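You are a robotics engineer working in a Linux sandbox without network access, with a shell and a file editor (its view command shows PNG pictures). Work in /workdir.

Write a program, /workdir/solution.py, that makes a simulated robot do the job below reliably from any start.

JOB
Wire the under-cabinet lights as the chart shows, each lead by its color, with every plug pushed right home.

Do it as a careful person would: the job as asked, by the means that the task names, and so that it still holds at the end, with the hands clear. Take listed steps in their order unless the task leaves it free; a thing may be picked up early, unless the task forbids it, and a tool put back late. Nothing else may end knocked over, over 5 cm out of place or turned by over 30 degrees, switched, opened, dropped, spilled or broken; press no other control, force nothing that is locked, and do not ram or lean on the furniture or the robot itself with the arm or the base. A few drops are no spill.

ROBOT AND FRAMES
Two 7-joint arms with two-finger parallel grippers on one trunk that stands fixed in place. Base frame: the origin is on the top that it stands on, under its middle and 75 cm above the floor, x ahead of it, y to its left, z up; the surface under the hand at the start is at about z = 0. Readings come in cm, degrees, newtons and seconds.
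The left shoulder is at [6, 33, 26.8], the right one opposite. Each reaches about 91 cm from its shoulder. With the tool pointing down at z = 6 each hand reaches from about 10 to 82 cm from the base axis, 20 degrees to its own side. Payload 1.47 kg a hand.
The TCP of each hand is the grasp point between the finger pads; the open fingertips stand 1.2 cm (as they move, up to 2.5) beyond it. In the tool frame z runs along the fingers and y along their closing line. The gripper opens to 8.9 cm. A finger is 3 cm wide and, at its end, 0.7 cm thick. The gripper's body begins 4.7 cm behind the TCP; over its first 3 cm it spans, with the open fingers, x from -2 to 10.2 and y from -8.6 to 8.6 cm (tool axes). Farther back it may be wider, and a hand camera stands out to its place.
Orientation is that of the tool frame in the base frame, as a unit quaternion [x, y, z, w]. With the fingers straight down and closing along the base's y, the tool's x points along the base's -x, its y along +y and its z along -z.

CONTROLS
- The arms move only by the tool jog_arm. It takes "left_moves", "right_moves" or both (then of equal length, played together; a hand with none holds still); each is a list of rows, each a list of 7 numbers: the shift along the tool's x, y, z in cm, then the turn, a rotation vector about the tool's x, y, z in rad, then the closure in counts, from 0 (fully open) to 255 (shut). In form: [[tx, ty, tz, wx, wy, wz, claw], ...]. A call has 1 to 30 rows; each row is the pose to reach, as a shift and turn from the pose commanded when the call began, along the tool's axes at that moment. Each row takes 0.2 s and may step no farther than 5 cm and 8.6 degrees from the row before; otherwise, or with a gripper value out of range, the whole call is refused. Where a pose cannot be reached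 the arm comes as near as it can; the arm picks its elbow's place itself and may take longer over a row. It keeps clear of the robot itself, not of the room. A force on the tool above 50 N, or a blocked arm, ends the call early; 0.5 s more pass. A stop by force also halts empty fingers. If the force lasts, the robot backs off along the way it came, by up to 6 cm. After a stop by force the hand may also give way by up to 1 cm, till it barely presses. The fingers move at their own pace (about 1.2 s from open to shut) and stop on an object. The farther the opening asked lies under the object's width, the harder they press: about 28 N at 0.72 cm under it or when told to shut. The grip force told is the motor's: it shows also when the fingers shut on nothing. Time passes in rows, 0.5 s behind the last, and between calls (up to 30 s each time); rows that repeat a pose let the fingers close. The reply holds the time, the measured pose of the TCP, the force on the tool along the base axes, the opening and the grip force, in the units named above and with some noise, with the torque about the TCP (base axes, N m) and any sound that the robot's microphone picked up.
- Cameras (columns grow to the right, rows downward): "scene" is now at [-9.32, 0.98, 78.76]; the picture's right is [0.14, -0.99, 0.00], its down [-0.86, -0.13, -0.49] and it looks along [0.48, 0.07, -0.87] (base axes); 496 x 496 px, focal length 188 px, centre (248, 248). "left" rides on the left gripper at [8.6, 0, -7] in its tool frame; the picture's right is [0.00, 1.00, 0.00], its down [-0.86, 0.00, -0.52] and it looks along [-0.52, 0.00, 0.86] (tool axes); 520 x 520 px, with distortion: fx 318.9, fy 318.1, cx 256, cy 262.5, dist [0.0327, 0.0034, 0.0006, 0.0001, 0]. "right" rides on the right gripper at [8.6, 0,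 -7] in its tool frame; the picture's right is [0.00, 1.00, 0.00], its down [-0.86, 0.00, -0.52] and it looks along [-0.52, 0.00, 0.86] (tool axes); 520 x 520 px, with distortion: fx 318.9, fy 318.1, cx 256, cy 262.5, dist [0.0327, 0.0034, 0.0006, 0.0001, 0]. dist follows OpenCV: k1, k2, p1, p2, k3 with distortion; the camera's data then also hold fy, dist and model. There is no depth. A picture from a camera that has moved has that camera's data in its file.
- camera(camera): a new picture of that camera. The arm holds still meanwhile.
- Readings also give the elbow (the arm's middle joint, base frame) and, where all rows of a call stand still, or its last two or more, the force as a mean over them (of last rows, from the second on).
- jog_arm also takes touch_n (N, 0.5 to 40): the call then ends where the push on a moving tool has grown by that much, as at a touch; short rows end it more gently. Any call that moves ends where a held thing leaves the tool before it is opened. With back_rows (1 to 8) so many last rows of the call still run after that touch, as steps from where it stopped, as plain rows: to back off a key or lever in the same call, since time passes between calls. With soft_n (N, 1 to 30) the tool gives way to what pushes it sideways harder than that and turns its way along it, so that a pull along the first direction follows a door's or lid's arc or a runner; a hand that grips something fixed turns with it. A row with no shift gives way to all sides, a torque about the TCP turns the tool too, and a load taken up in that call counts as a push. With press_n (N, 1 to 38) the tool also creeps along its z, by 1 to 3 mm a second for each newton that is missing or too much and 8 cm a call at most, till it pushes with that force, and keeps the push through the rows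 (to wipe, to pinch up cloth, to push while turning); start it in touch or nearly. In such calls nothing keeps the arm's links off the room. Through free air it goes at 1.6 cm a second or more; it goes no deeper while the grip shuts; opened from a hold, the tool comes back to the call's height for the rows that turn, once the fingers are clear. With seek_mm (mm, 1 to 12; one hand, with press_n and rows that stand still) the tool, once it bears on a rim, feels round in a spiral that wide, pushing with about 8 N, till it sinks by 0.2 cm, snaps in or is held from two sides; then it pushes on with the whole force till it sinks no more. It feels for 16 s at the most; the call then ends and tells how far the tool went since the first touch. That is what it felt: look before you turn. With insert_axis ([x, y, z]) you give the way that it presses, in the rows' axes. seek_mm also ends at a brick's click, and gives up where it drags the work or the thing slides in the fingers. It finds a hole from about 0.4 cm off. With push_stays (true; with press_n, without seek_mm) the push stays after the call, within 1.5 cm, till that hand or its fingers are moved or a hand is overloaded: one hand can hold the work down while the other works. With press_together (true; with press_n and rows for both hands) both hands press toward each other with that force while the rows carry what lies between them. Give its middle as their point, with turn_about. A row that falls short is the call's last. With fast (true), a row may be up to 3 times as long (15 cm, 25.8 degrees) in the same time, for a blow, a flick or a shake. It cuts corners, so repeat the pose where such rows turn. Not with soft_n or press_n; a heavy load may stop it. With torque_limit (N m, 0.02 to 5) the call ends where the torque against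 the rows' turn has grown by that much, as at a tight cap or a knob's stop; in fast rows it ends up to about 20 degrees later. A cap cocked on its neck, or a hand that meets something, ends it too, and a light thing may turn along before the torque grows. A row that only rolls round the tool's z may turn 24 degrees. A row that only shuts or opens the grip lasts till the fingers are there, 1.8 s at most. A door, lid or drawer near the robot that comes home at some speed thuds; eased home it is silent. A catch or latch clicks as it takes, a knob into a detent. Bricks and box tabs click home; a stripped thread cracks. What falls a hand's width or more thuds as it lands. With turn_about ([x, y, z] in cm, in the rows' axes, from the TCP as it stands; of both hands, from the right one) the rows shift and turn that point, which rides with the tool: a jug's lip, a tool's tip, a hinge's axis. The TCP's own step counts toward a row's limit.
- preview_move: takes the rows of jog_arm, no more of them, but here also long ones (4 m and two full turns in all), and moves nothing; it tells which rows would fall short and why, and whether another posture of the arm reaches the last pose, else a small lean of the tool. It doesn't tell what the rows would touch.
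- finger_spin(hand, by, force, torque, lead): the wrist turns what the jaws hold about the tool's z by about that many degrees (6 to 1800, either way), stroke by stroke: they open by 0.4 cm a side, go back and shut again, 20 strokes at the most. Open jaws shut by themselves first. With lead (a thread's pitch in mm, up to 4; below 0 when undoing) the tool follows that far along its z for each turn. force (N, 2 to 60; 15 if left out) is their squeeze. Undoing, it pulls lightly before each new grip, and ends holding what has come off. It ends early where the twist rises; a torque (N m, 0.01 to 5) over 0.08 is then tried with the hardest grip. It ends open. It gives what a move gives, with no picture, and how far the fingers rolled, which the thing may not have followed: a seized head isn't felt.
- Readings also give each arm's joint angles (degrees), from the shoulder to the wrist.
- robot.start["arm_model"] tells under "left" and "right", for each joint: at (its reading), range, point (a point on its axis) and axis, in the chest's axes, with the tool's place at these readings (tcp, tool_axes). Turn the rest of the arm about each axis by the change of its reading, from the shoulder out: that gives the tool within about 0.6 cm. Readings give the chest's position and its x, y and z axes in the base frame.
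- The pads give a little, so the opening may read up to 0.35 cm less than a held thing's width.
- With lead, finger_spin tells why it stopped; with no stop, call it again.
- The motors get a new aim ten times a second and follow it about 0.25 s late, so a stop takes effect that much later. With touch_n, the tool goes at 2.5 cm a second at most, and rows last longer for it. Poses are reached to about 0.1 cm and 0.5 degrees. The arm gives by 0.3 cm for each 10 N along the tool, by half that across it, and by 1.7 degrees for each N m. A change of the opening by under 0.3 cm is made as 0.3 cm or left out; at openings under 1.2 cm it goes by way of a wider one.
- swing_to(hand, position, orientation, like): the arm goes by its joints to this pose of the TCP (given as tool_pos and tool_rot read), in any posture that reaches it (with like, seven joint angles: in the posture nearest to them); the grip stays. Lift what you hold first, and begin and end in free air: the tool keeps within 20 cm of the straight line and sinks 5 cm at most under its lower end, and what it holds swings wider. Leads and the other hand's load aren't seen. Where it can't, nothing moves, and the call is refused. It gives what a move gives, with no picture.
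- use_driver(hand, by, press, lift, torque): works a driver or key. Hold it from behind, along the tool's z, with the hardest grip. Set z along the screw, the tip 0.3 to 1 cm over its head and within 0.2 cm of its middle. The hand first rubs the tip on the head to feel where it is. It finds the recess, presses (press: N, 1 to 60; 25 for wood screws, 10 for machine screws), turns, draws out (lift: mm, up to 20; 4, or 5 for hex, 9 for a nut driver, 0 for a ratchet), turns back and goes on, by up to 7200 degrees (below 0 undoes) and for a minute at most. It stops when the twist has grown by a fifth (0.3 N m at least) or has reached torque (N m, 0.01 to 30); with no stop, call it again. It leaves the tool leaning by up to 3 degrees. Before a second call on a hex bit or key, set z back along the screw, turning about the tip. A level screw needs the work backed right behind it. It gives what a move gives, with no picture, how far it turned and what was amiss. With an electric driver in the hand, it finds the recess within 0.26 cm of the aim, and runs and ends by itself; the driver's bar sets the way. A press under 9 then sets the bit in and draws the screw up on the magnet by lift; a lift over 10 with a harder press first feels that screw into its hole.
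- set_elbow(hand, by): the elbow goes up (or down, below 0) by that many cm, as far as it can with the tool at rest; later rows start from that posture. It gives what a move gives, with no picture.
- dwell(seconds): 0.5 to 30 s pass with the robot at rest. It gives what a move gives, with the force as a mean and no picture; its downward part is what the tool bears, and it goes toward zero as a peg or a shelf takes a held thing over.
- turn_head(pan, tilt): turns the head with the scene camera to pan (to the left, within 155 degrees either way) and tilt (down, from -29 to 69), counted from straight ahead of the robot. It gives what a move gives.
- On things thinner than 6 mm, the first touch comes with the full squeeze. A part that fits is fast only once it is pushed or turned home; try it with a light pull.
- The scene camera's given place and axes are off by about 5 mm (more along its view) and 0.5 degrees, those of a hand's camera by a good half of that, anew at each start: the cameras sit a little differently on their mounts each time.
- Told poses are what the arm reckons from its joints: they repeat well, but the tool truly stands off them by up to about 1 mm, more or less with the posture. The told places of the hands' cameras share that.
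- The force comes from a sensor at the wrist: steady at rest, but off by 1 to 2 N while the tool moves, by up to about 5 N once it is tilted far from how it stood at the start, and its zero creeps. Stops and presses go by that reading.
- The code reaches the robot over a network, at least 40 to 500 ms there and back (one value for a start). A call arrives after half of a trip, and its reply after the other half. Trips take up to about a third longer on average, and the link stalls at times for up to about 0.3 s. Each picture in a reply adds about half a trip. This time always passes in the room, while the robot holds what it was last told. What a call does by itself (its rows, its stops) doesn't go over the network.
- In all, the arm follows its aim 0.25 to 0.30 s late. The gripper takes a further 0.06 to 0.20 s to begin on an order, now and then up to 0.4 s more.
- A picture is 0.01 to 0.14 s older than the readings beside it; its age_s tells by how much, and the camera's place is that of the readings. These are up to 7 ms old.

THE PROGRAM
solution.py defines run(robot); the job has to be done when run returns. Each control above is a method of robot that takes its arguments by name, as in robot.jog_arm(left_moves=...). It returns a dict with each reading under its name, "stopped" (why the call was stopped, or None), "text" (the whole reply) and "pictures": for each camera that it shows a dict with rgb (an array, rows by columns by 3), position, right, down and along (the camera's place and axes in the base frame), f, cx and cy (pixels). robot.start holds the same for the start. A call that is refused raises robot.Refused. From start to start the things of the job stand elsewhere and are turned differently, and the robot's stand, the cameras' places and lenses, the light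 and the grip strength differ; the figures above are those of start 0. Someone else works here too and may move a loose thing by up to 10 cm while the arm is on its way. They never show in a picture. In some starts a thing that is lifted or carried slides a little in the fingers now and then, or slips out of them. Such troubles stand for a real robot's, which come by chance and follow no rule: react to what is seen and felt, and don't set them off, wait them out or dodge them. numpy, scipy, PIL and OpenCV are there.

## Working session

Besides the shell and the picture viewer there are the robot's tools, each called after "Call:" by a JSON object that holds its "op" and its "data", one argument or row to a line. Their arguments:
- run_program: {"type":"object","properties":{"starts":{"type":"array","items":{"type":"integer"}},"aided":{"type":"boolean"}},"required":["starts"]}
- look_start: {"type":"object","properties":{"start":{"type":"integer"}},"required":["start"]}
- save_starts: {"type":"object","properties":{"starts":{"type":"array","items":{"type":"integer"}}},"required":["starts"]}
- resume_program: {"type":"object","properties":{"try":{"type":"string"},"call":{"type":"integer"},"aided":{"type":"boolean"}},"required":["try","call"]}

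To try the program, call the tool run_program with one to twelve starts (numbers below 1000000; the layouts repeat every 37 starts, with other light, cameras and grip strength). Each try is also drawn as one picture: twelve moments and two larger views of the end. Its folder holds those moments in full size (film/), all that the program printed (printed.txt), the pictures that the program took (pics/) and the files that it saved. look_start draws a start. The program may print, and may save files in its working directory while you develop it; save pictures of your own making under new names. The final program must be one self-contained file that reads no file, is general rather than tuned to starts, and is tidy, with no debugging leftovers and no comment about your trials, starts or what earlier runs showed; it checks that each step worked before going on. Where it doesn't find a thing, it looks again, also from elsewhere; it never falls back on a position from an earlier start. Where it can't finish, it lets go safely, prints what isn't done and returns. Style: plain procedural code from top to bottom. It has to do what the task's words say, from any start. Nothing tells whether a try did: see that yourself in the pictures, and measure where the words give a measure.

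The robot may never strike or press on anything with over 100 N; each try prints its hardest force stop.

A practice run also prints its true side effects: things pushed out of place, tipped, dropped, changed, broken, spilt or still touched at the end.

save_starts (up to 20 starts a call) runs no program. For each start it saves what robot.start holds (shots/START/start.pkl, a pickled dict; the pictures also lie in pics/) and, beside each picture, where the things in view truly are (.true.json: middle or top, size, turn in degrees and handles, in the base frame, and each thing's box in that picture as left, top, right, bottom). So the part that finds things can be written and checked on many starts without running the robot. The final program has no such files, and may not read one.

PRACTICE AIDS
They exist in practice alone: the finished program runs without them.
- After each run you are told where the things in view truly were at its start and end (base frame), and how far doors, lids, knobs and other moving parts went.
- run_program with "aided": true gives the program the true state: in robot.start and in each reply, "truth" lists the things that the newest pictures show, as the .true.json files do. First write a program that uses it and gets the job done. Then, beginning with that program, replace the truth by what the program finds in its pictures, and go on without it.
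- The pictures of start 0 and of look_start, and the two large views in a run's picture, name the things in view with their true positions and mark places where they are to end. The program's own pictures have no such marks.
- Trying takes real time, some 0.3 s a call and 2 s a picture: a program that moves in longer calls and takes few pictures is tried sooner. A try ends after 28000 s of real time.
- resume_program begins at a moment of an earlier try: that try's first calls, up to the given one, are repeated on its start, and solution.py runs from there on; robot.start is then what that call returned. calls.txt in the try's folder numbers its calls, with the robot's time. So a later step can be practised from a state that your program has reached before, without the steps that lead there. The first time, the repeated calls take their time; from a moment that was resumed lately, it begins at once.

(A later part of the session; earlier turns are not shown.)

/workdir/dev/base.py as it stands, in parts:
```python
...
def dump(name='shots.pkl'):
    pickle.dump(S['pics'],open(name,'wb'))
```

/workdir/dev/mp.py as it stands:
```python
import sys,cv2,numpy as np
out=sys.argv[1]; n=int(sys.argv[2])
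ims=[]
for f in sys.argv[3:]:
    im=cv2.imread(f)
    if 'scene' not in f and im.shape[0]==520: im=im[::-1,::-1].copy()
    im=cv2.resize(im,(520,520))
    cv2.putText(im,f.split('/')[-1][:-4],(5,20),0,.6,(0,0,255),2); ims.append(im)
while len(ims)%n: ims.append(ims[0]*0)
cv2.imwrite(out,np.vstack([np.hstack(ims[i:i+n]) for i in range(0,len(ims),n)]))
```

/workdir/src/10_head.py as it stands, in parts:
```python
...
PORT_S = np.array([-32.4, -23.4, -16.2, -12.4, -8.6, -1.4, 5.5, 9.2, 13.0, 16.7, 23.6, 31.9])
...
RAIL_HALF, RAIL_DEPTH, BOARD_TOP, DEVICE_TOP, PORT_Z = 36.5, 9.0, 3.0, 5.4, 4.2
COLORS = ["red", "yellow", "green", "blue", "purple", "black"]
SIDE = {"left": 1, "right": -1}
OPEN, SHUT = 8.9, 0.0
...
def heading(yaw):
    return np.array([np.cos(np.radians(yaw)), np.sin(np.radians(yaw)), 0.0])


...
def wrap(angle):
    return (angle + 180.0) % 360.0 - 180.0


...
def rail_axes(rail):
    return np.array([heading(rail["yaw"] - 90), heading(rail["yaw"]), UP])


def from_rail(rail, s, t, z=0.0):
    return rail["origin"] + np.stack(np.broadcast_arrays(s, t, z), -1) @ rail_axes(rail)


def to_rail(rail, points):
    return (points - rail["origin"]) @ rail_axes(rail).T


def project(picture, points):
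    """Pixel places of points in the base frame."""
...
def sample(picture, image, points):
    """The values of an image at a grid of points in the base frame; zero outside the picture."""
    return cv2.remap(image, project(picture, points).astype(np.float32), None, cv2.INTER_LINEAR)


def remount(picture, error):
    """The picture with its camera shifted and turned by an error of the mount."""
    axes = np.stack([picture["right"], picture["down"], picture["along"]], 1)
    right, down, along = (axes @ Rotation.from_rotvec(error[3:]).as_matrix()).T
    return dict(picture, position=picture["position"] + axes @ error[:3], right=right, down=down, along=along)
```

View /workdir/dev/m1.png

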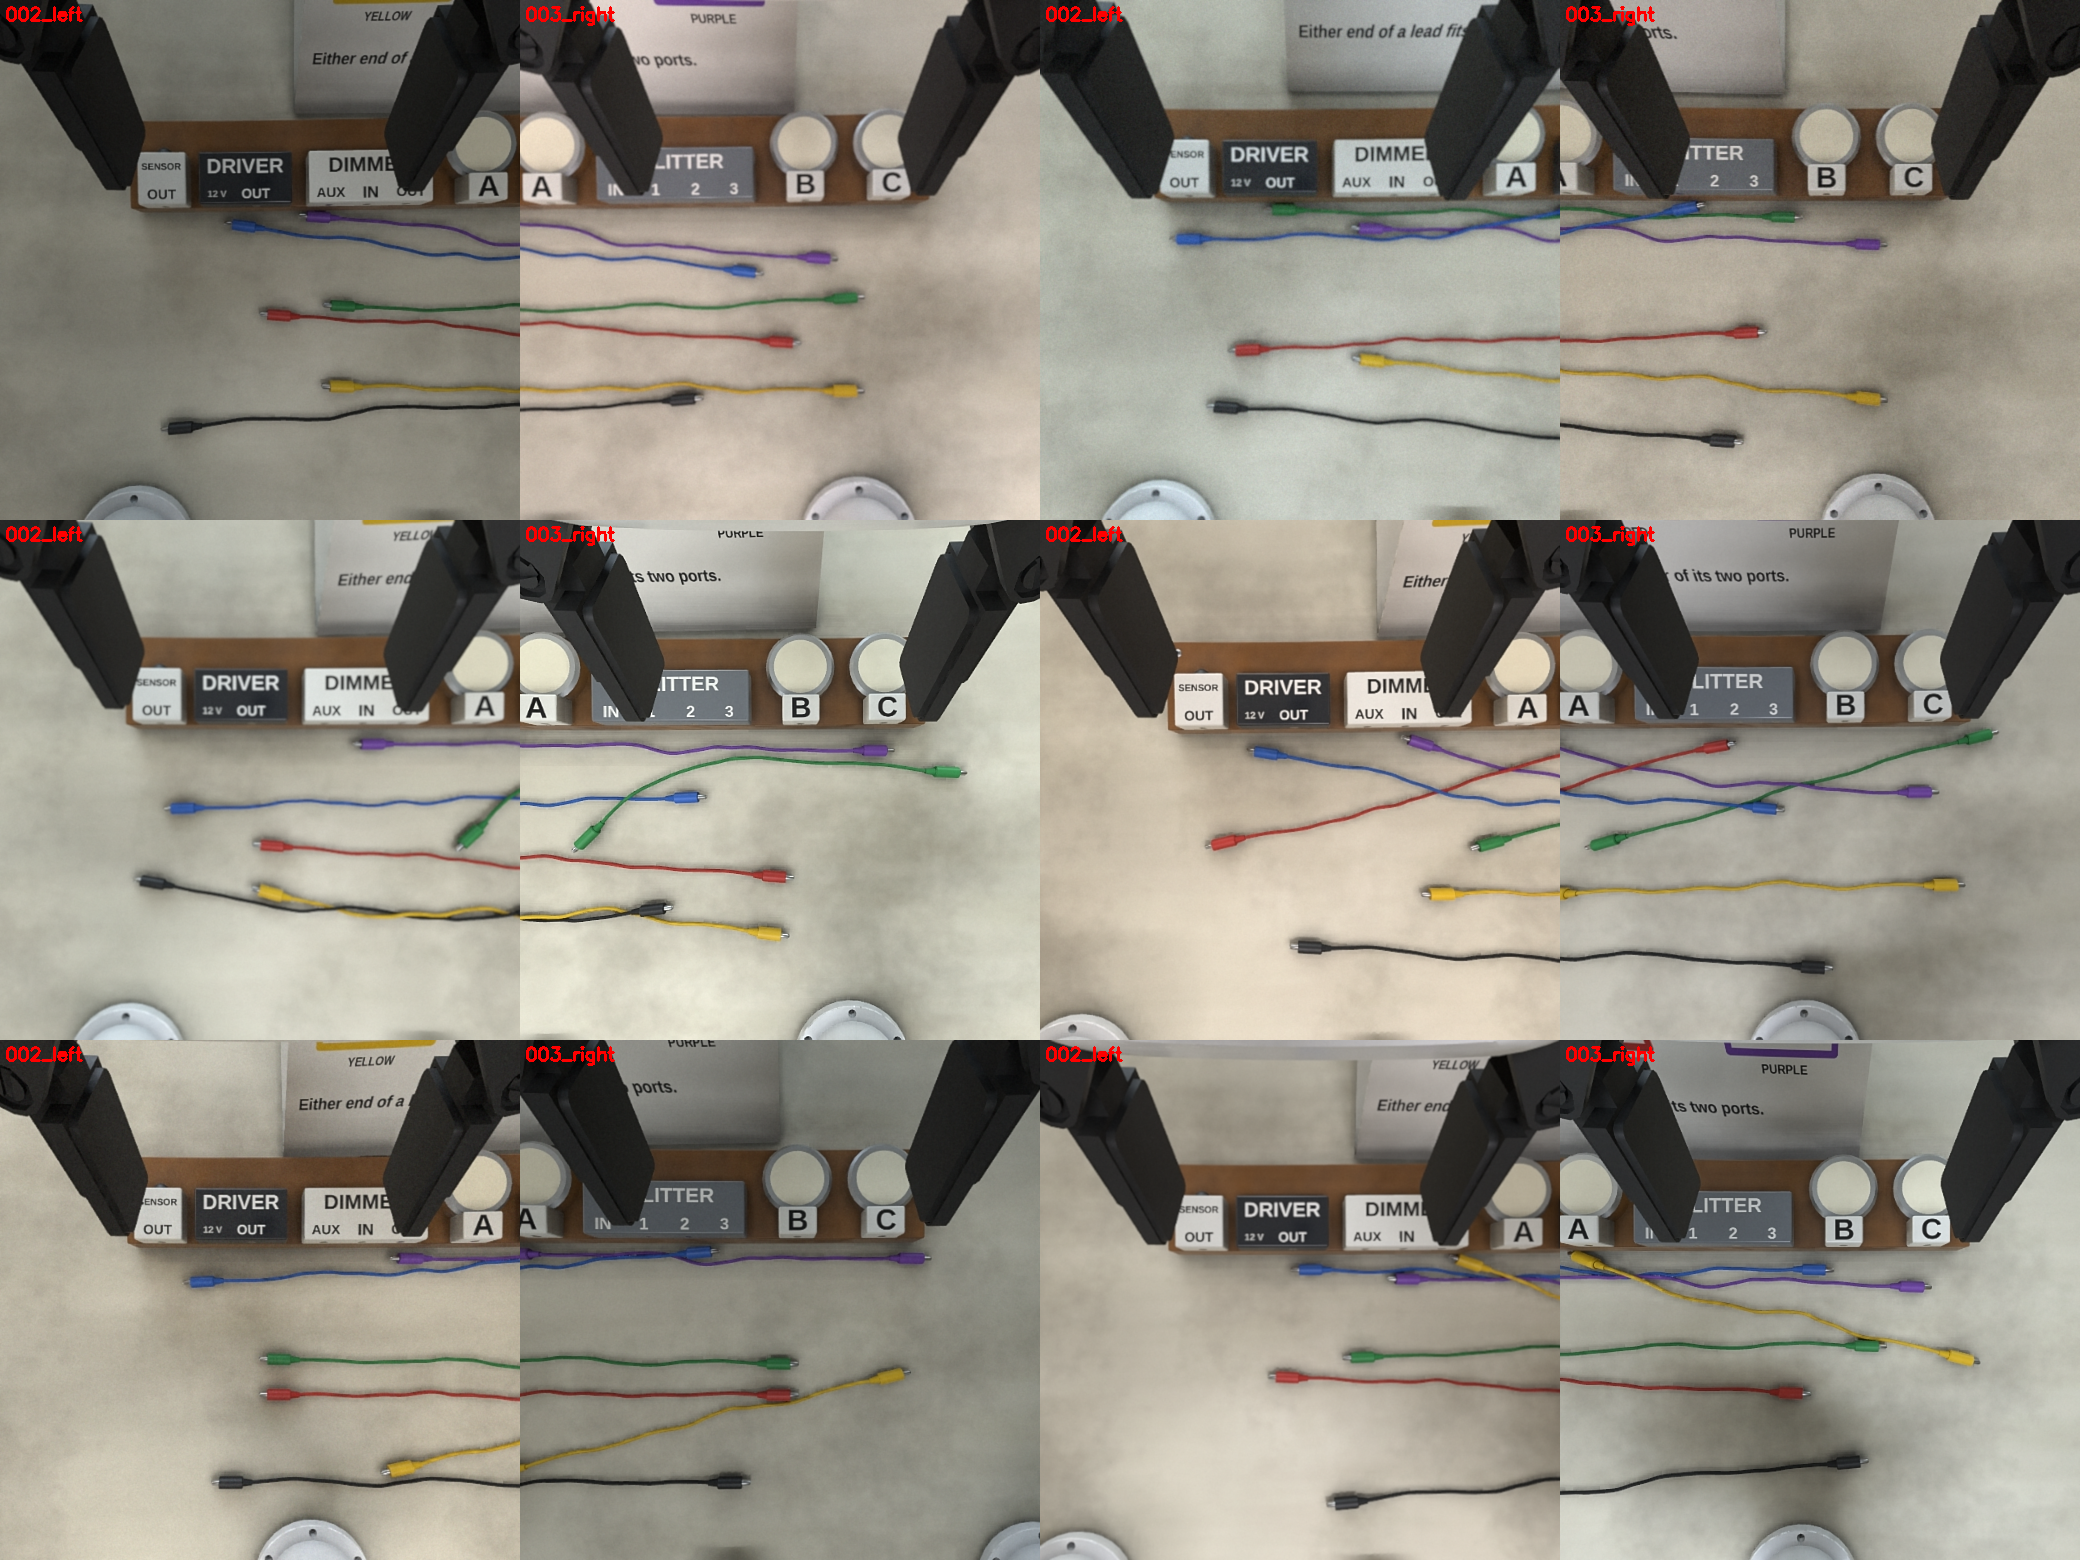

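```bash
cd /workdir && python dev/mp.py dev/m1.png 4 runs/008_start3/pics/0{07,10,12,15,17,19,23,26}_*.png shots/{9,20,23,13}/pics/000_scene.png; python - <<'E'
import pickle,numpy as np
st=pickle.load(open('shots/20/start.pkl','rb')); M=st['arm_model']
for h in ('left','right'):
    for k,v in M[h].items(): print(h,k,np.round(v,2).tolist() if not isinstance(v,str) else v)
print([k for k in st])
for s in range(37):
    d=pickle.load(open(f'shots/{s}/start.pkl','rb')); print(s,np.round(d['left_tool_pos']),np.round(d['right_tool_pos']),np.round(d['left_joint angles']),np.round(d['right_joint angles']))
E
```

```text
left at [38.78, -18.11, -15.29, 124.22, -4.9, 73.31, -154.37]
left range [[-175.0, 175.0], [-116.0, 118.0], [-175.0, 175.0], [-3.0, 181.0], [-175.0, 175.0], [-95.0, 178.0], [-175.0, 175.0]]
left point [[6.0, 33.0, 0.0], [6.0, 33.0, 0.0], [-1.1, 38.7, 27.85], [3.52, 36.77, 29.43], [35.39, 22.22, 27.0], [35.39, 22.22, 27.0], [42.25, 18.93, 17.31]]
left axis [[0.0, 0.0, -1.0], [0.63, 0.78, 0.0], [0.24, -0.19, -0.95], [0.41, 0.91, -0.08], [-0.86, 0.41, 0.29], [0.43, 0.9, -0.0], [-0.0, 0.0, 1.0]]Traceback (most recent call last):
  File "<stdin>", line 4, in <module>
    return _wrapfunc(a, 'round', decimals=decimals, out=out)
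    return _wrapit(obj, method, *args, **kwds)
    result = getattr(arr, method)(*args, **kwds)
numpy._core._exceptions._UFuncOutputCastingError: Cannot cast ufunc 'multiply' output from dtype('float64') to dtype('bool') with casting rule 'same_kind'
```

View /workdir/dev/m1.png

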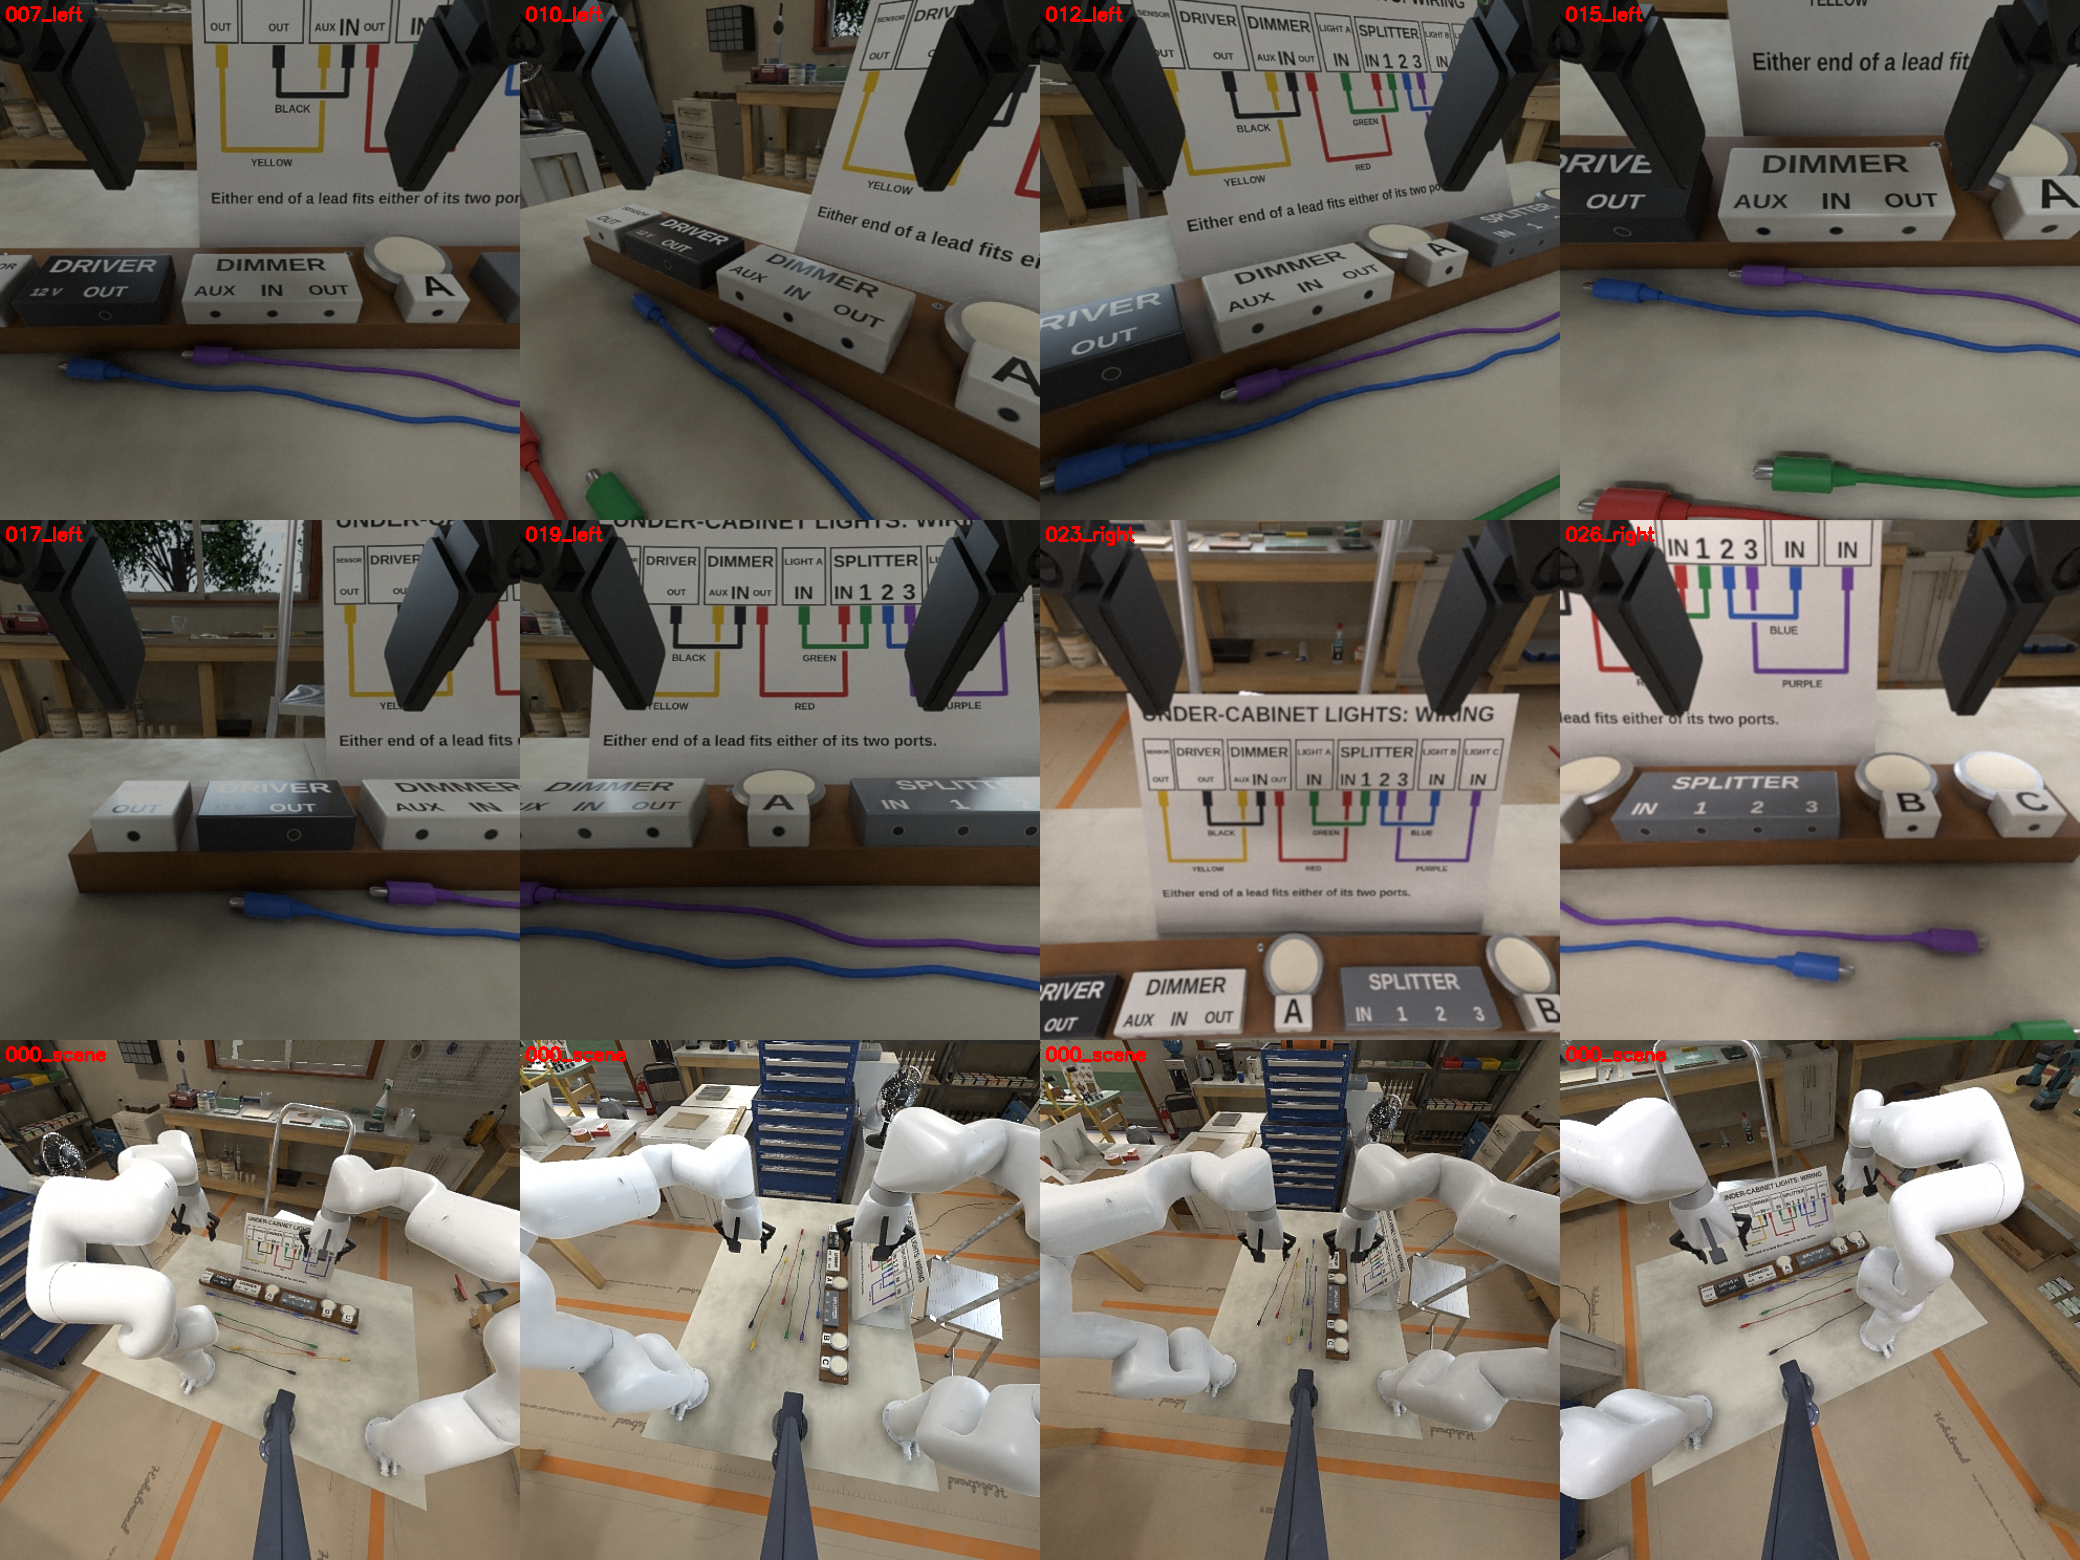

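```bash
cd /workdir && python - <<'E'
import pickle,numpy as np
for s in range(37):
    d=pickle.load(open(f'shots/{s}/start.pkl','rb')); print(s,np.round(d['left_tool_pos']),np.round(d['right_tool_pos']),np.round(d['left_joint angles']),np.round(d['right_joint angles']))
print(list(d)); print(d['arm_model']['right'].keys(), d['arm_model'].keys())
E
cat > src/35_ports.py <<'E'
def peak(scores):
    """The highest score and its place as (column, row), to a fraction of a cell."""
    _, best, _, (i, j) = cv2.minMaxLoc(scores[1:-1, 1:-1])
    across, along = scores[j + 1, i:i + 3], scores[j:j + 3, i + 1]
    shifts = [(v[2] - v[0]) / max(4 * v[1] - 2 * v[0] - 2 * v[2], 1e-6) for v in (across, along)]
    return best, np.array([i + 1, j + 1]) + np.clip(shifts, -1, 1)


def find_ports(picture, rail, span):
    """The ports that show as dark discs within a span of where they should be, as (number, pixel)."""
    cell = 0.04
    ring = np.hypot(*np.meshgrid(*[np.arange(-20, 21) * cell] * 2))
    template = cv2.GaussianBlur((ring > 0.33).astype(np.float32), (0, 0), 2)
    offsets = np.arange(-20 - int(span / cell), 21 + int(span / cell)) * cell
    grey = np.log(picture["rgb"].astype(np.float32).mean(2) + 8)
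    found = []
    for port, s in enumerate(PORT_S):
        pixel = project(picture, from_rail(rail, s, 0.0, PORT_Z))
        if pixel.min() < 25 or (pixel > np.array(grey.shape[::-1]) - 25).any():
            continue
        view = sample(picture, grey, from_rail(rail, s + offsets[None, :], 0.0, PORT_Z + offsets[:, None]))
        score, place = peak(cv2.matchTemplate(view, template, cv2.TM_CCOEFF_NORMED))
        ds, dz = offsets[20] + place * cell
        if score > 0.72:
            found.append((port, project(picture, from_rail(rail, s + ds, 0.0, PORT_Z + dz))))
    return found


def fit_rail(views, rail):
    """The rail's place and the errors of the camera mounts that best explain the ports in the views.

    Also tells, for each hand, how many sightings of a port agree with the fit.
    """
    def unpack(x):
        return ({"origin": rail["origin"] + [x[0], x[1], 0.0], "yaw": rail["yaw"] + x[2]},
                {"left": x[3:9], "right": x[9:15]})

    def misses(x):
        place, mounts = unpack(x)
        return np.array([project(remount(picture, mounts[hand]), from_rail(place, PORT_S[port], 0.0, PORT_Z)) - pixel
                         for hand, picture, port, pixel in sightings]).reshape(-1, 2)

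    x = np.zeros(15)
    spread = np.array([3, 3, 3] + [0.3, 0.3, 0.3, 0.006, 0.006, 0.006] * 2)
    for span in (1.3, 0.4):
        place, mounts = unpack(x)
        sightings = [(hand, picture, port, pixel) for hand, picture in views
                     for port, pixel in find_ports(remount(picture, mounts[hand]), place, span)]
        x = least_squares(lambda x: np.r_[misses(x).ravel(), 0.4 * x / spread], x, loss="soft_l1", x_scale=spread).x
    agreed = [sighting[0] for sighting, miss in zip(sightings, misses(x)) if np.hypot(*miss) < 1.5]
    return (*unpack(x), {hand: agreed.count(hand) for hand in SIDE})
E
cat > dev/lib.py <<'E'
import glob,pickle,sys,time
exec(''.join(open(f).read() for f in sorted(glob.glob('/workdir/src/*.py'))))
np.set_printoptions(precision=3,suppress=True,linewidth=170)
E
cat > dev/t_cal.py <<'E'
exec(open('dev/lib.py').read())
for s in (3,16,25,8,9,13):
    D=pickle.load(open(f'runs/008_start{s}/data.pkl','rb')); rail=D['rail']; t0=time.time()
    views=[(h,p) for tag,h,p,_,_ in D['pics'] if tag=='cal']
    r,m,n=fit_rail(views,rail); print(s,rail['origin'],rail['yaw'],'->',r['origin'],round(r['yaw'],2),n,round(time.time()-t0,1)); print('   ',m['left'],m['right'])
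    res=[[] for _ in PORT_S]
    for h,p in views:
        q=remount(p,m[h])
        for port,px in find_ports(q,r,.4):
            X=from_rail(r,PORT_S[port],0,PORT_Z); J=np.stack([project(q,X+d*.1)-project(q,X) for d in rail_axes(r)[[0,2]]],1)*10
            res[port].append(np.linalg.solve(J,px-project(q,X)))
    print('   ds',np.array([np.mean(x,0)[0] if x else np.nan for x in res])); print('   dz',np.array([np.mean(x,0)[1] if x else np.nan for x in res]),[len(x) for x in res])
    D['fit']=(r,m); pickle.dump(D,open(f'runs/008_start{s}/data.pkl','wb'))
E
python dev/t_cal.py
```

```text
0 [40. 34. 32.] [39. -5. 30.] [  44.  -33.  -34.  126.  -18.   82. -163.] [  37.   -9.    4.  115.    1.   74. -140.]
1 [41. 22. 27.] [ 37. -13.  32.] [  37.  -23.  -17.  131.   -7.   72. -156.] [  63.  -24.  -24.  124.  -10.   79. -138.]
2 [43. 43. 33.] [46. -0. 31.] [-62. -24.  38. 118.  15.  81. 151.] [  27.    8.   12.   94.   -2.   79. -140.]
3 [44. 15. 27.] [ 36. -16.  35.] [  40.  -12.  -13.  123.   -3.   69. -152.] [  63.  -30.  -25.  123.  -12.   85. -138.]
4 [43. 18. 30.] [ 44. -14.  26.] [  39.  -16.  -15.  121.   -4.   75. -154.] [  63.  -11.  -33.  120.   -6.   69. -148.]
5 [36. 15. 32.] [38. -9. 31.] [  54.  -27.  -19.  126.   -8.   80. -141.] [  46.  -16.   -8.  119.   -2.   77. -142.]
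6 [36. 16. 35.] [ 37. -12.  35.] [  62.  -30.  -24.  122.  -12.   86. -138.] [  60.  -20.  -21.  115.   -7.   84. -139.]
7 [38. 11. 35.] [ 40. -23.  28.] [  60.  -20.  -21.  116.   -7.   83. -139.] [  77.  -39.  -47.  129.  -28.   81. -138.]
8 [46.  4. 26.] [ 35. -30.  36.] [  20.    4.   17.  108.   -1.   69. -143.] [  74.  -54.  -38.  125.  -30.  101. -137.]
9 [41. 43. 33.] [46.  1. 31.] [-40. -24.  20. 122.   8.  82. 157.] [  31.   10.   11.   91.   -2.   79. -138.]
10 [42. 20. 26.] [ 35. -17.  34.] [  38.  -19.  -16.  129.   -5.   69. -155.] [  62.  -32.  -25.  125.  -13.   85. -138.]
11 [44. 15. 28.] [ 35. -17.  36.] [  40.  -12.  -13.  120.   -3.   71. -152.] [  63.  -32.  -25.  121.  -13.   88. -138.]
12 [45. 11. 29.] [ 39. -25.  35.] [  27.   -6.    2.  114.    0.   72. -151.] [  75.  -42.  -41.  121.  -26.   93. -139.]
13 [32.  4. 37.] [ 48. -42.  26.] [  44.  -17.    4.  111.    1.   85. -132.] [-61. -11.  45. 120.   9.  68. 161.]
14 [42. 19. 30.] [ 42. -20.  30.] [  39.  -19.  -15.  123.   -5.   75. -154.] [  81.  -33.  -48.  124.  -24.   80. -138.]
15 [39.  5. 31.] [ 39. -25.  35.] [  35.  -10.    5.  113.    1.   76. -140.] [  75.  -42.  -41.  121.  -26.   93. -139.]
16 [35. 18. 34.] [ 44. -15.  29.] [  62.  -34.  -25.  127.  -14.   85. -138.] [  83.  -21.  -50.  118.  -16.   76. -141.]
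17 [38. 11. 31.] [ 42. -19.  28.] [  61.  -20.  -22.  122.   -8.   77. -138.] [  81.  -29.  -50.  126.  -23.   75. -139.]
18 [39. 24. 32.] [ 44. -16.  29.] [  36.  -27.  -16.  126.   -8.   80. -158.] [  87.  -23.  -53.  119.  -19.   76. -139.]
19 [35. 17. 34.] [ 37. -13.  31.] [  53.  -30.  -18.  125.   -9.   84. -142.] [  63.  -25.  -25.  125.  -10.   78. -138.]
20 [42. 19. 29.] [ 37. -13.  37.] [  39.  -18.  -15.  124.   -5.   73. -154.] [  58.  -23.  -20.  115.   -8.   86. -140.]
21 [39. 25. 28.] [ 44. -13.  27.] [  36.  -29.  -18.  134.   -9.   73. -158.] [  47.   -8.  -18.  119.   -3.   69. -150.]
22 [34. 19. 36.] [ 37. -13.  34.] [  61.  -36.  -24.  125.  -14.   89. -138.] [  61.  -24.  -22.  120.   -9.   82. -139.]
23 [36. 14. 34.] [ 38. -10.  35.] [  63.  -27.  -25.  122.  -11.   83. -138.] [  47.  -17.  -10.  115.   -3.   82. -142.]
24 [32.  4. 37.] [ 37. -28.  35.] [  43.  -18.    4.  112.    1.   86. -133.] [  72.  -47.  -40.  124.  -28.   94. -139.]
25 [36. 16. 35.] [ 37. -13.  36.] [  61.  -30.  -24.  121.  -11.   86. -139.] [  60.  -22.  -21.  116.   -8.   85. -139.]
26 [44. 15. 29.] [ 38. -11.  30.] [  40.  -12.  -13.  118.   -3.   73. -152.] [  58.  -19.  -20.  124.   -7.   74. -139.]
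27 [48. 39. 31.] [ 38. -10.  36.] [-55. -16.  41. 116.  11.  77. 163.] [  47.  -17.  -10.  112.   -3.   85. -142.]
28 [37. 14. 36.] [ 36. -16.  34.] [  61.  -24.  -22.  117.   -9.   86. -139.] [  59.  -29.  -22.  124.  -11.   84. -140.]
29 [43. 18. 26.] [ 37. -14.  35.] [  39.  -16.  -15.  127.   -4.   68. -154.] [  59.  -24.  -21.  118.   -8.   84. -139.]
30 [40. 23. 28.] [ 36. -15.  31.] [  37.  -25.  -17.  131.   -8.   73. -157.] [  62.  -28.  -25.  127.  -11.   79. -138.]
31 [33. 21. 37.] [ 37. -13.  33.] [  53.  -37.  -19.  125.  -11.   90. -142.] [  62.  -23.  -23.  121.   -9.   81. -138.]
32 [35. 36. 34.] [39. -5. 28.] [  72.  -64.  -41.  128.  -38.  105. -140.] [  36.  -10.    4.  118.    1.   71. -140.]
33 [40. 23. 33.] [ 38. -11.  29.] [  65.  -31.  -37.  122.  -18.   84. -146.] [  48.  -18.  -11.  124.   -4.   74. -142.]
34 [41. 21. 27.] [ 37. -12.  37.] [  75.  -30.  -46.  128.  -22.   75. -141.] [  59.  -21.  -20.  114.   -7.   86. -139.]
35 [33. 22. 37.] [50. -2. 29.] [  62.  -41.  -24.  125.  -16.   93. -138.] [  18.   12.   19.   93.   -4.   76. -142.]
36 [35. 18. 35.] [ 38. -10.  30.] [  69.  -36.  -29.  124.  -17.   88. -135.] [  54.  -18.  -16.  122.   -5.   75. -140.]
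['stopped', 'text', 'clock', 'left_tool_pos', 'left_tool_rot', 'left_wrist_force', 'left_wrist_torque', 'left_grip_width', 'left_finger_force', 'left_joint angles', 'left_elbow', 'right_tool_pos', 'right_tool_rot', 'right_wrist_force', 'right_wrist_torque', 'right_grip_width', 'right_finger_force', 'right_joint angles', 'right_elbow', 'chest position', 'chest axes', 'head pan, tilt', 'pictures', 'arm_model']
dict_keys(['at', 'range', 'point', 'axis', 'slides', 'tcp', 'tool_axes']) dict_keys(['left', 'right'])
3 [42.759 -3.237  0.   ] -1.0 -> [42.517 -3.937  0.   ] -0.13 {'left': 26, 'right': 31} 0.6
    [-0.062 -0.328 -0.037 -0.002  0.002 -0.003] [ 0.01  -0.112 -0.18   0.001 -0.004  0.   ]
   ds [ 0.013    nan  0.016  0.013  0.007 -0.026 -0.014 -0.012 -0.002  0.006  0.01   0.007]
   dz [ 0.007    nan -0.005 -0.001  0.011 -0.    -0.004 -0.006 -0.009  0.001  0.005  0.01 ] [2, 0, 5, 6, 5, 7, 7, 6, 5, 6, 5, 3]
16 [41.75  -4.499  0.   ] -0.25 -> [42.429 -3.74   0.   ] 0.22 {'left': 24, 'right': 28} 0.8
    [-0.25   0.196  0.585 -0.002  0.005 -0.005] [-0.415 -0.053  0.092 -0.004 -0.004  0.001]
   ds [-0.029    nan  0.033  0.014  0.003 -0.01   0.022  0.005 -0.003 -0.008  0.017  0.009]
   dz [-0.02     nan  0.021  0.008  0.001  0.    -0.011 -0.003  0.002  0.004 -0.026 -0.023] [2, 0, 5, 6, 5, 7, 5, 7, 6, 5, 5, 3]
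25 [42.75  -3.743  0.   ] -0.5 -> [42.421 -3.825  0.   ] 0.16 {'left': 26, 'right': 30} 0.7
    [ 0.009 -0.157  0.053  0.002  0.001 -0.011] [-0.116  0.028 -0.179 -0.001  0.003 -0.001]
   ds [-0.014    nan -0.001 -0.005 -0.     0.024  0.021  0.007 -0.002 -0.004 -0.006 -0.017]
   dz [-0.005    nan  0.005  0.004 -0.008 -0.003  0.01   0.015  0.013  0.    -0.017 -0.021] [2, 0, 5, 6, 5, 7, 6, 6, 5, 6, 5, 3]
8 [ 42.753 -13.24    0.   ] -0.75 -> [ 42.531 -13.962   0.   ] -0.03 {'left': 25, 'right': 30} 0.7
    [-0.336 -0.072  0.168 -0.006  0.003  0.002] [-0.075 -0.035  0.106 -0.003 -0.002  0.002]
   ds [ 0.011    nan  0.013  0.003  0.009 -0.012  0.019 -0.004 -0.003 -0.007  0.008 -0.005]
   dz [ 0.002    nan -0.005 -0.003 -0.002  0.003 -0.003  0.005  0.007 -0.005 -0.013 -0.005] [2, 0, 5, 6, 5, 7, 7, 6, 5, 6, 5, 3]
9 [42.501 16.001  0.   ] -0.25 -> [42.496 15.887  0.   ] -0.4 {'left': 30, 'right': 27} 0.7
    [ 0.195  0.083 -0.179  0.008 -0.002  0.002] [-0.214 -0.104  0.595  0.007 -0.006  0.004]
   ds [-0.044    nan -0.008 -0.009 -0.005 -0.052 -0.035  0.     0.006  0.013 -0.026  0.037]
   dz [-0.062    nan  0.011  0.012  0.015  0.007  0.008 -0.008 -0.001  0.003  0.02  -0.011] [3, 0, 6, 6, 6, 4, 5, 6, 6, 6, 7, 3]
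13 [ 42.75  -13.497   0.   ] -0.25 -> [ 42.487 -13.839   0.   ] 0.08 {'left': 25, 'right': 36} 0.8
    [-0.094  0.166 -0.201 -0.006  0.001 -0.003] [-0.045  0.139  0.064 -0.     0.    -0.   ]
   ds [-0.002    nan  0.004  0.     0.006  0.006  0.007  0.005  0.004 -0.007 -0.004 -0.003]
   dz [ 0.006    nan -0.003  0.003 -0.004 -0.004 -0.006  0.003  0.005 -0.007  0.002  0.008] [1, 0, 6, 8, 7, 6, 6, 6, 6, 7, 5, 3]
```

```bash
cd /workdir && cat > dev/t_col.py <<'E'
exec(open('dev/lib.py').read())
R={c:[] for c in COLORS}; tiles=[]
for s in (3,16,25,8,9,13):
    D=pickle.load(open(f'runs/008_start{s}/data.pkl','rb')); r,m=D['fit']
    for tag,h,p,T,_ in D['pics']:
        if tag!='survey': continue
        q=remount(p,m[h]); S,Tt=np.meshgrid(np.arange(-45,45,.5),np.arange(-30,-2,.5))
        v=sample(q,q['rgb'],from_rail(r,S,Tt,0)).reshape(-1,3); w=np.median(v[v.sum(1)>0],0); print(s,h,w)
        for t in T:
            if 'plug' not in t['name']: continue
            px=project(q,t['centre'])
            if px.min()<25 or px.max()>495: continue
            a,b=np.meshgrid(np.arange(-.9,1,.1),np.arange(-.3,.31,.1)); d=heading(t['yaw']+90); n=heading(t['yaw']+180)
            v=sample(q,q['rgb'],np.array(t['centre'])+a[...,None]*d+b[...,None]*n).reshape(-1,3)
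            R[t['name'].split()[0]].append(np.median(v,0)/w)
            a,b=np.meshgrid(np.arange(-4,4,.04),np.arange(-2,2,.04))
            im=sample(q,q['rgb'],np.array(t['centre'])+a[...,None]*d+b[...,None]*n); im=np.clip(im/w*180,0,255).astype(np.uint8); im[50,::4]=255; im[::4,100]=255; tiles.append(im)
for c in R:
    v=np.array(R[c]); print(c,len(v),np.median(v,0),v.min(0),v.max(0))
while len(tiles)%9: tiles.append(tiles[0]*0)
cv2.imwrite('dev/m1.png',np.vstack([np.hstack(tiles[i:i+9]) for i in range(0,len(tiles),9)])[...,::-1])
E
python dev/t_col.py
```

```text
3 left [126. 123. 112.]
3 right [181. 169. 155.]
16 left [178. 181. 170.]
16 right [163. 155. 141.]
25 left [188. 186. 171.]
25 right [193. 190. 174.]
8 left [209. 196. 176.]
8 right [161. 158. 148.]
9 left [180. 172. 154.]
9 right [139. 138. 125.]
13 left [185. 178. 163.]
13 right [160. 159. 149.]
red 12 [0.889 0.353 0.364] [0.7   0.245 0.235] [0.951 0.4   0.418]
yellow 13 [1.093 0.937 0.316] [0.924 0.775 0.201] [1.288 1.094 0.371]
green 14 [0.314 0.674 0.444] [0.264 0.564 0.371] [0.369 0.799 0.53 ]
blue 12 [0.304 0.493 0.96 ] [0.268 0.444 0.869] [0.359 0.568 1.092]
purple 4 [0.555 0.379 0.85 ] [0.506 0.349 0.786] [0.573 0.403 0.882]
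black 12 [0.315 0.34  0.383] [0.237 0.252 0.275] [0.362 0.376 0.429]
```

View /workdir/dev/m1.png

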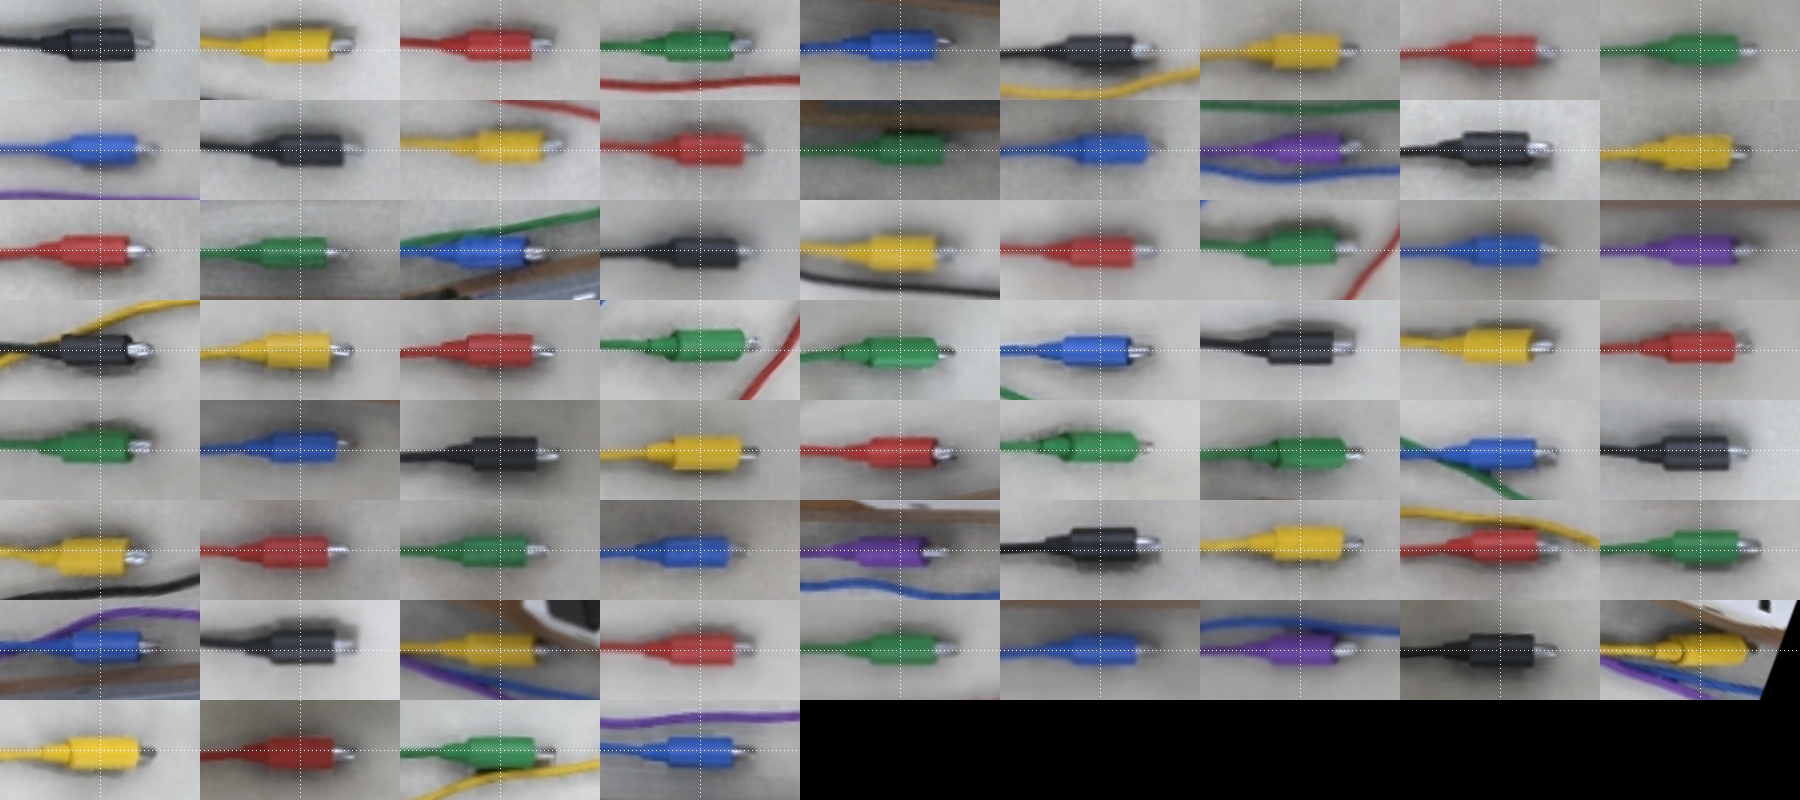

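```bash
cd /workdir && cat > src/40_colors.py <<'E'


# ---------------------------------------------------------------- colors

def color_maps(rgb):
    """For each pixel, how much it shows of each lead color, from 0 to 1."""
    rgb = cv2.GaussianBlur(rgb.astype(np.float32), (0, 0), 0.6)
    grey = rgb.mean(2)
    tones = rgb / np.median(rgb[grey >= np.median(grey)], axis=0)
    grey = tones.mean(2)
    chroma = (tones - grey[..., None]) / (grey[..., None] + 0.05)
    known = (TONES - TONES.mean(1, keepdims=True)) / (TONES.mean(1, keepdims=True) + 0.05)
    strengths = np.linalg.norm(known, axis=1)
    along = chroma @ (known.T / strengths)
    strength = np.linalg.norm(chroma, axis=2, keepdims=True)
    fitting = (along >= along.max(2, keepdims=True)) & (along > 0.9 * strength)
    maps = fitting * np.clip((along / strengths - 0.25) / 0.4, 0, 1)
    ground = cv2.morphologyEx(grey, cv2.MORPH_CLOSE, np.ones((41, 41)))
    black = np.clip((0.6 - grey / (ground + 0.01)) / 0.18, 0, 1) * np.clip((0.3 - strength[..., 0]) / 0.1, 0, 1)
    return np.dstack([maps, black]).astype(np.float32)
E
python - <<'E'
import re
s=open('/workdir/src/10_head.py').read()
s=s.replace('''SIDE = {''','''TONES = np.array([[0.89, 0.35, 0.36], [1.09, 0.94, 0.32], [0.31, 0.67, 0.44], [0.30, 0.49, 0.96], [0.56, 0.38, 0.85]])
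SIDE = {''')
open('/workdir/src/10_head.py','w').write(s)
E
cat > dev/t_map.py <<'E'
exec(open('dev/lib.py').read())
PAL=np.array([[255,0,0],[255,220,0],[0,200,0],[0,90,255],[190,0,255],[255,255,255]])
ims=[]
for s in (3,16,25,13):
    D=pickle.load(open(f'runs/008_start{s}/data.pkl','rb')); r,m=D['fit']
    for tag,h,p,T,_ in D['pics']:
        if tag=='cal': continue
        t0=time.time(); M=color_maps(p['rgb']); ims.append(np.clip(M@PAL,0,255).astype(np.uint8)[::-1,::-1])
        if tag=='chart':
            ch=[t for t in T if 'chart' in t['name']]; print(ch, time.time()-t0)
            q=remount(p,m[h]); c=np.array(ch[0]['centre']); 
            a,b=np.meshgrid(np.arange(-22,22,.085),np.arange(30,-14,-.085))
            f={'origin':np.array([c[0],c[1],0]),'yaw':wrap(ch[0]['yaw']*2)/2 if abs(wrap(ch[0]['yaw']*2))<40 else wrap((ch[0]['yaw']-90)*2)/2}
            im=sample(q,q['rgb'],from_rail(f,a,(b-26.5)*np.tan(np.radians(20)),b)); im=cv2.resize(im,(520,520))
            for k in range(0,520,59): im[k,::3]=(255,0,0)
            im[::3,260]=(255,0,0)
            ims.append(im); print(to_rail(r,c))
cv2.imwrite('dev/m1.png',np.vstack([np.hstack(ims[i:i+4]) for i in range(0,len(ims),4)])[...,::-1])
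print(sample(q,M,from_rail(f,a,0,b)).shape)
E
python dev/t_map.py
```

```text
[{'name': 'wiring chart', 'centre': [62.6, -5.8, 13.3], 'size': [42.0, 19.3, 26.5], 'yaw': -91.0, 'tilt': 0, 'foot_top_z': [0.0, 26.5]}] 0.048707008361816406
[ 1.819 20.087 13.3  ]
[{'name': 'wiring chart', 'centre': [64.0, -2.1, 13.3], 'size': [42.0, 19.3, 26.5], 'yaw': -91.0, 'tilt': 0, 'foot_top_z': [0.0, 26.5]}] 0.04758620262145996
[-1.556 21.577 13.3  ]
[{'name': 'wiring chart', 'centre': [62.8, -8.3, 13.3], 'size': [42.0, 19.3, 26.5], 'yaw': -89.0, 'tilt': 0, 'foot_top_z': [0.0, 26.5]}] 0.050374507904052734
[ 4.533 20.366 13.3  ]
[{'name': 'wiring chart', 'centre': [62.2, -18.6, 13.3], 'size': [42.0, 19.3, 26.5], 'yaw': -92.0, 'tilt': 0, 'foot_top_z': [0.0, 26.5]}] 0.047345876693725586
[ 4.789 19.706 13.3  ]
(518, 518, 6)
```

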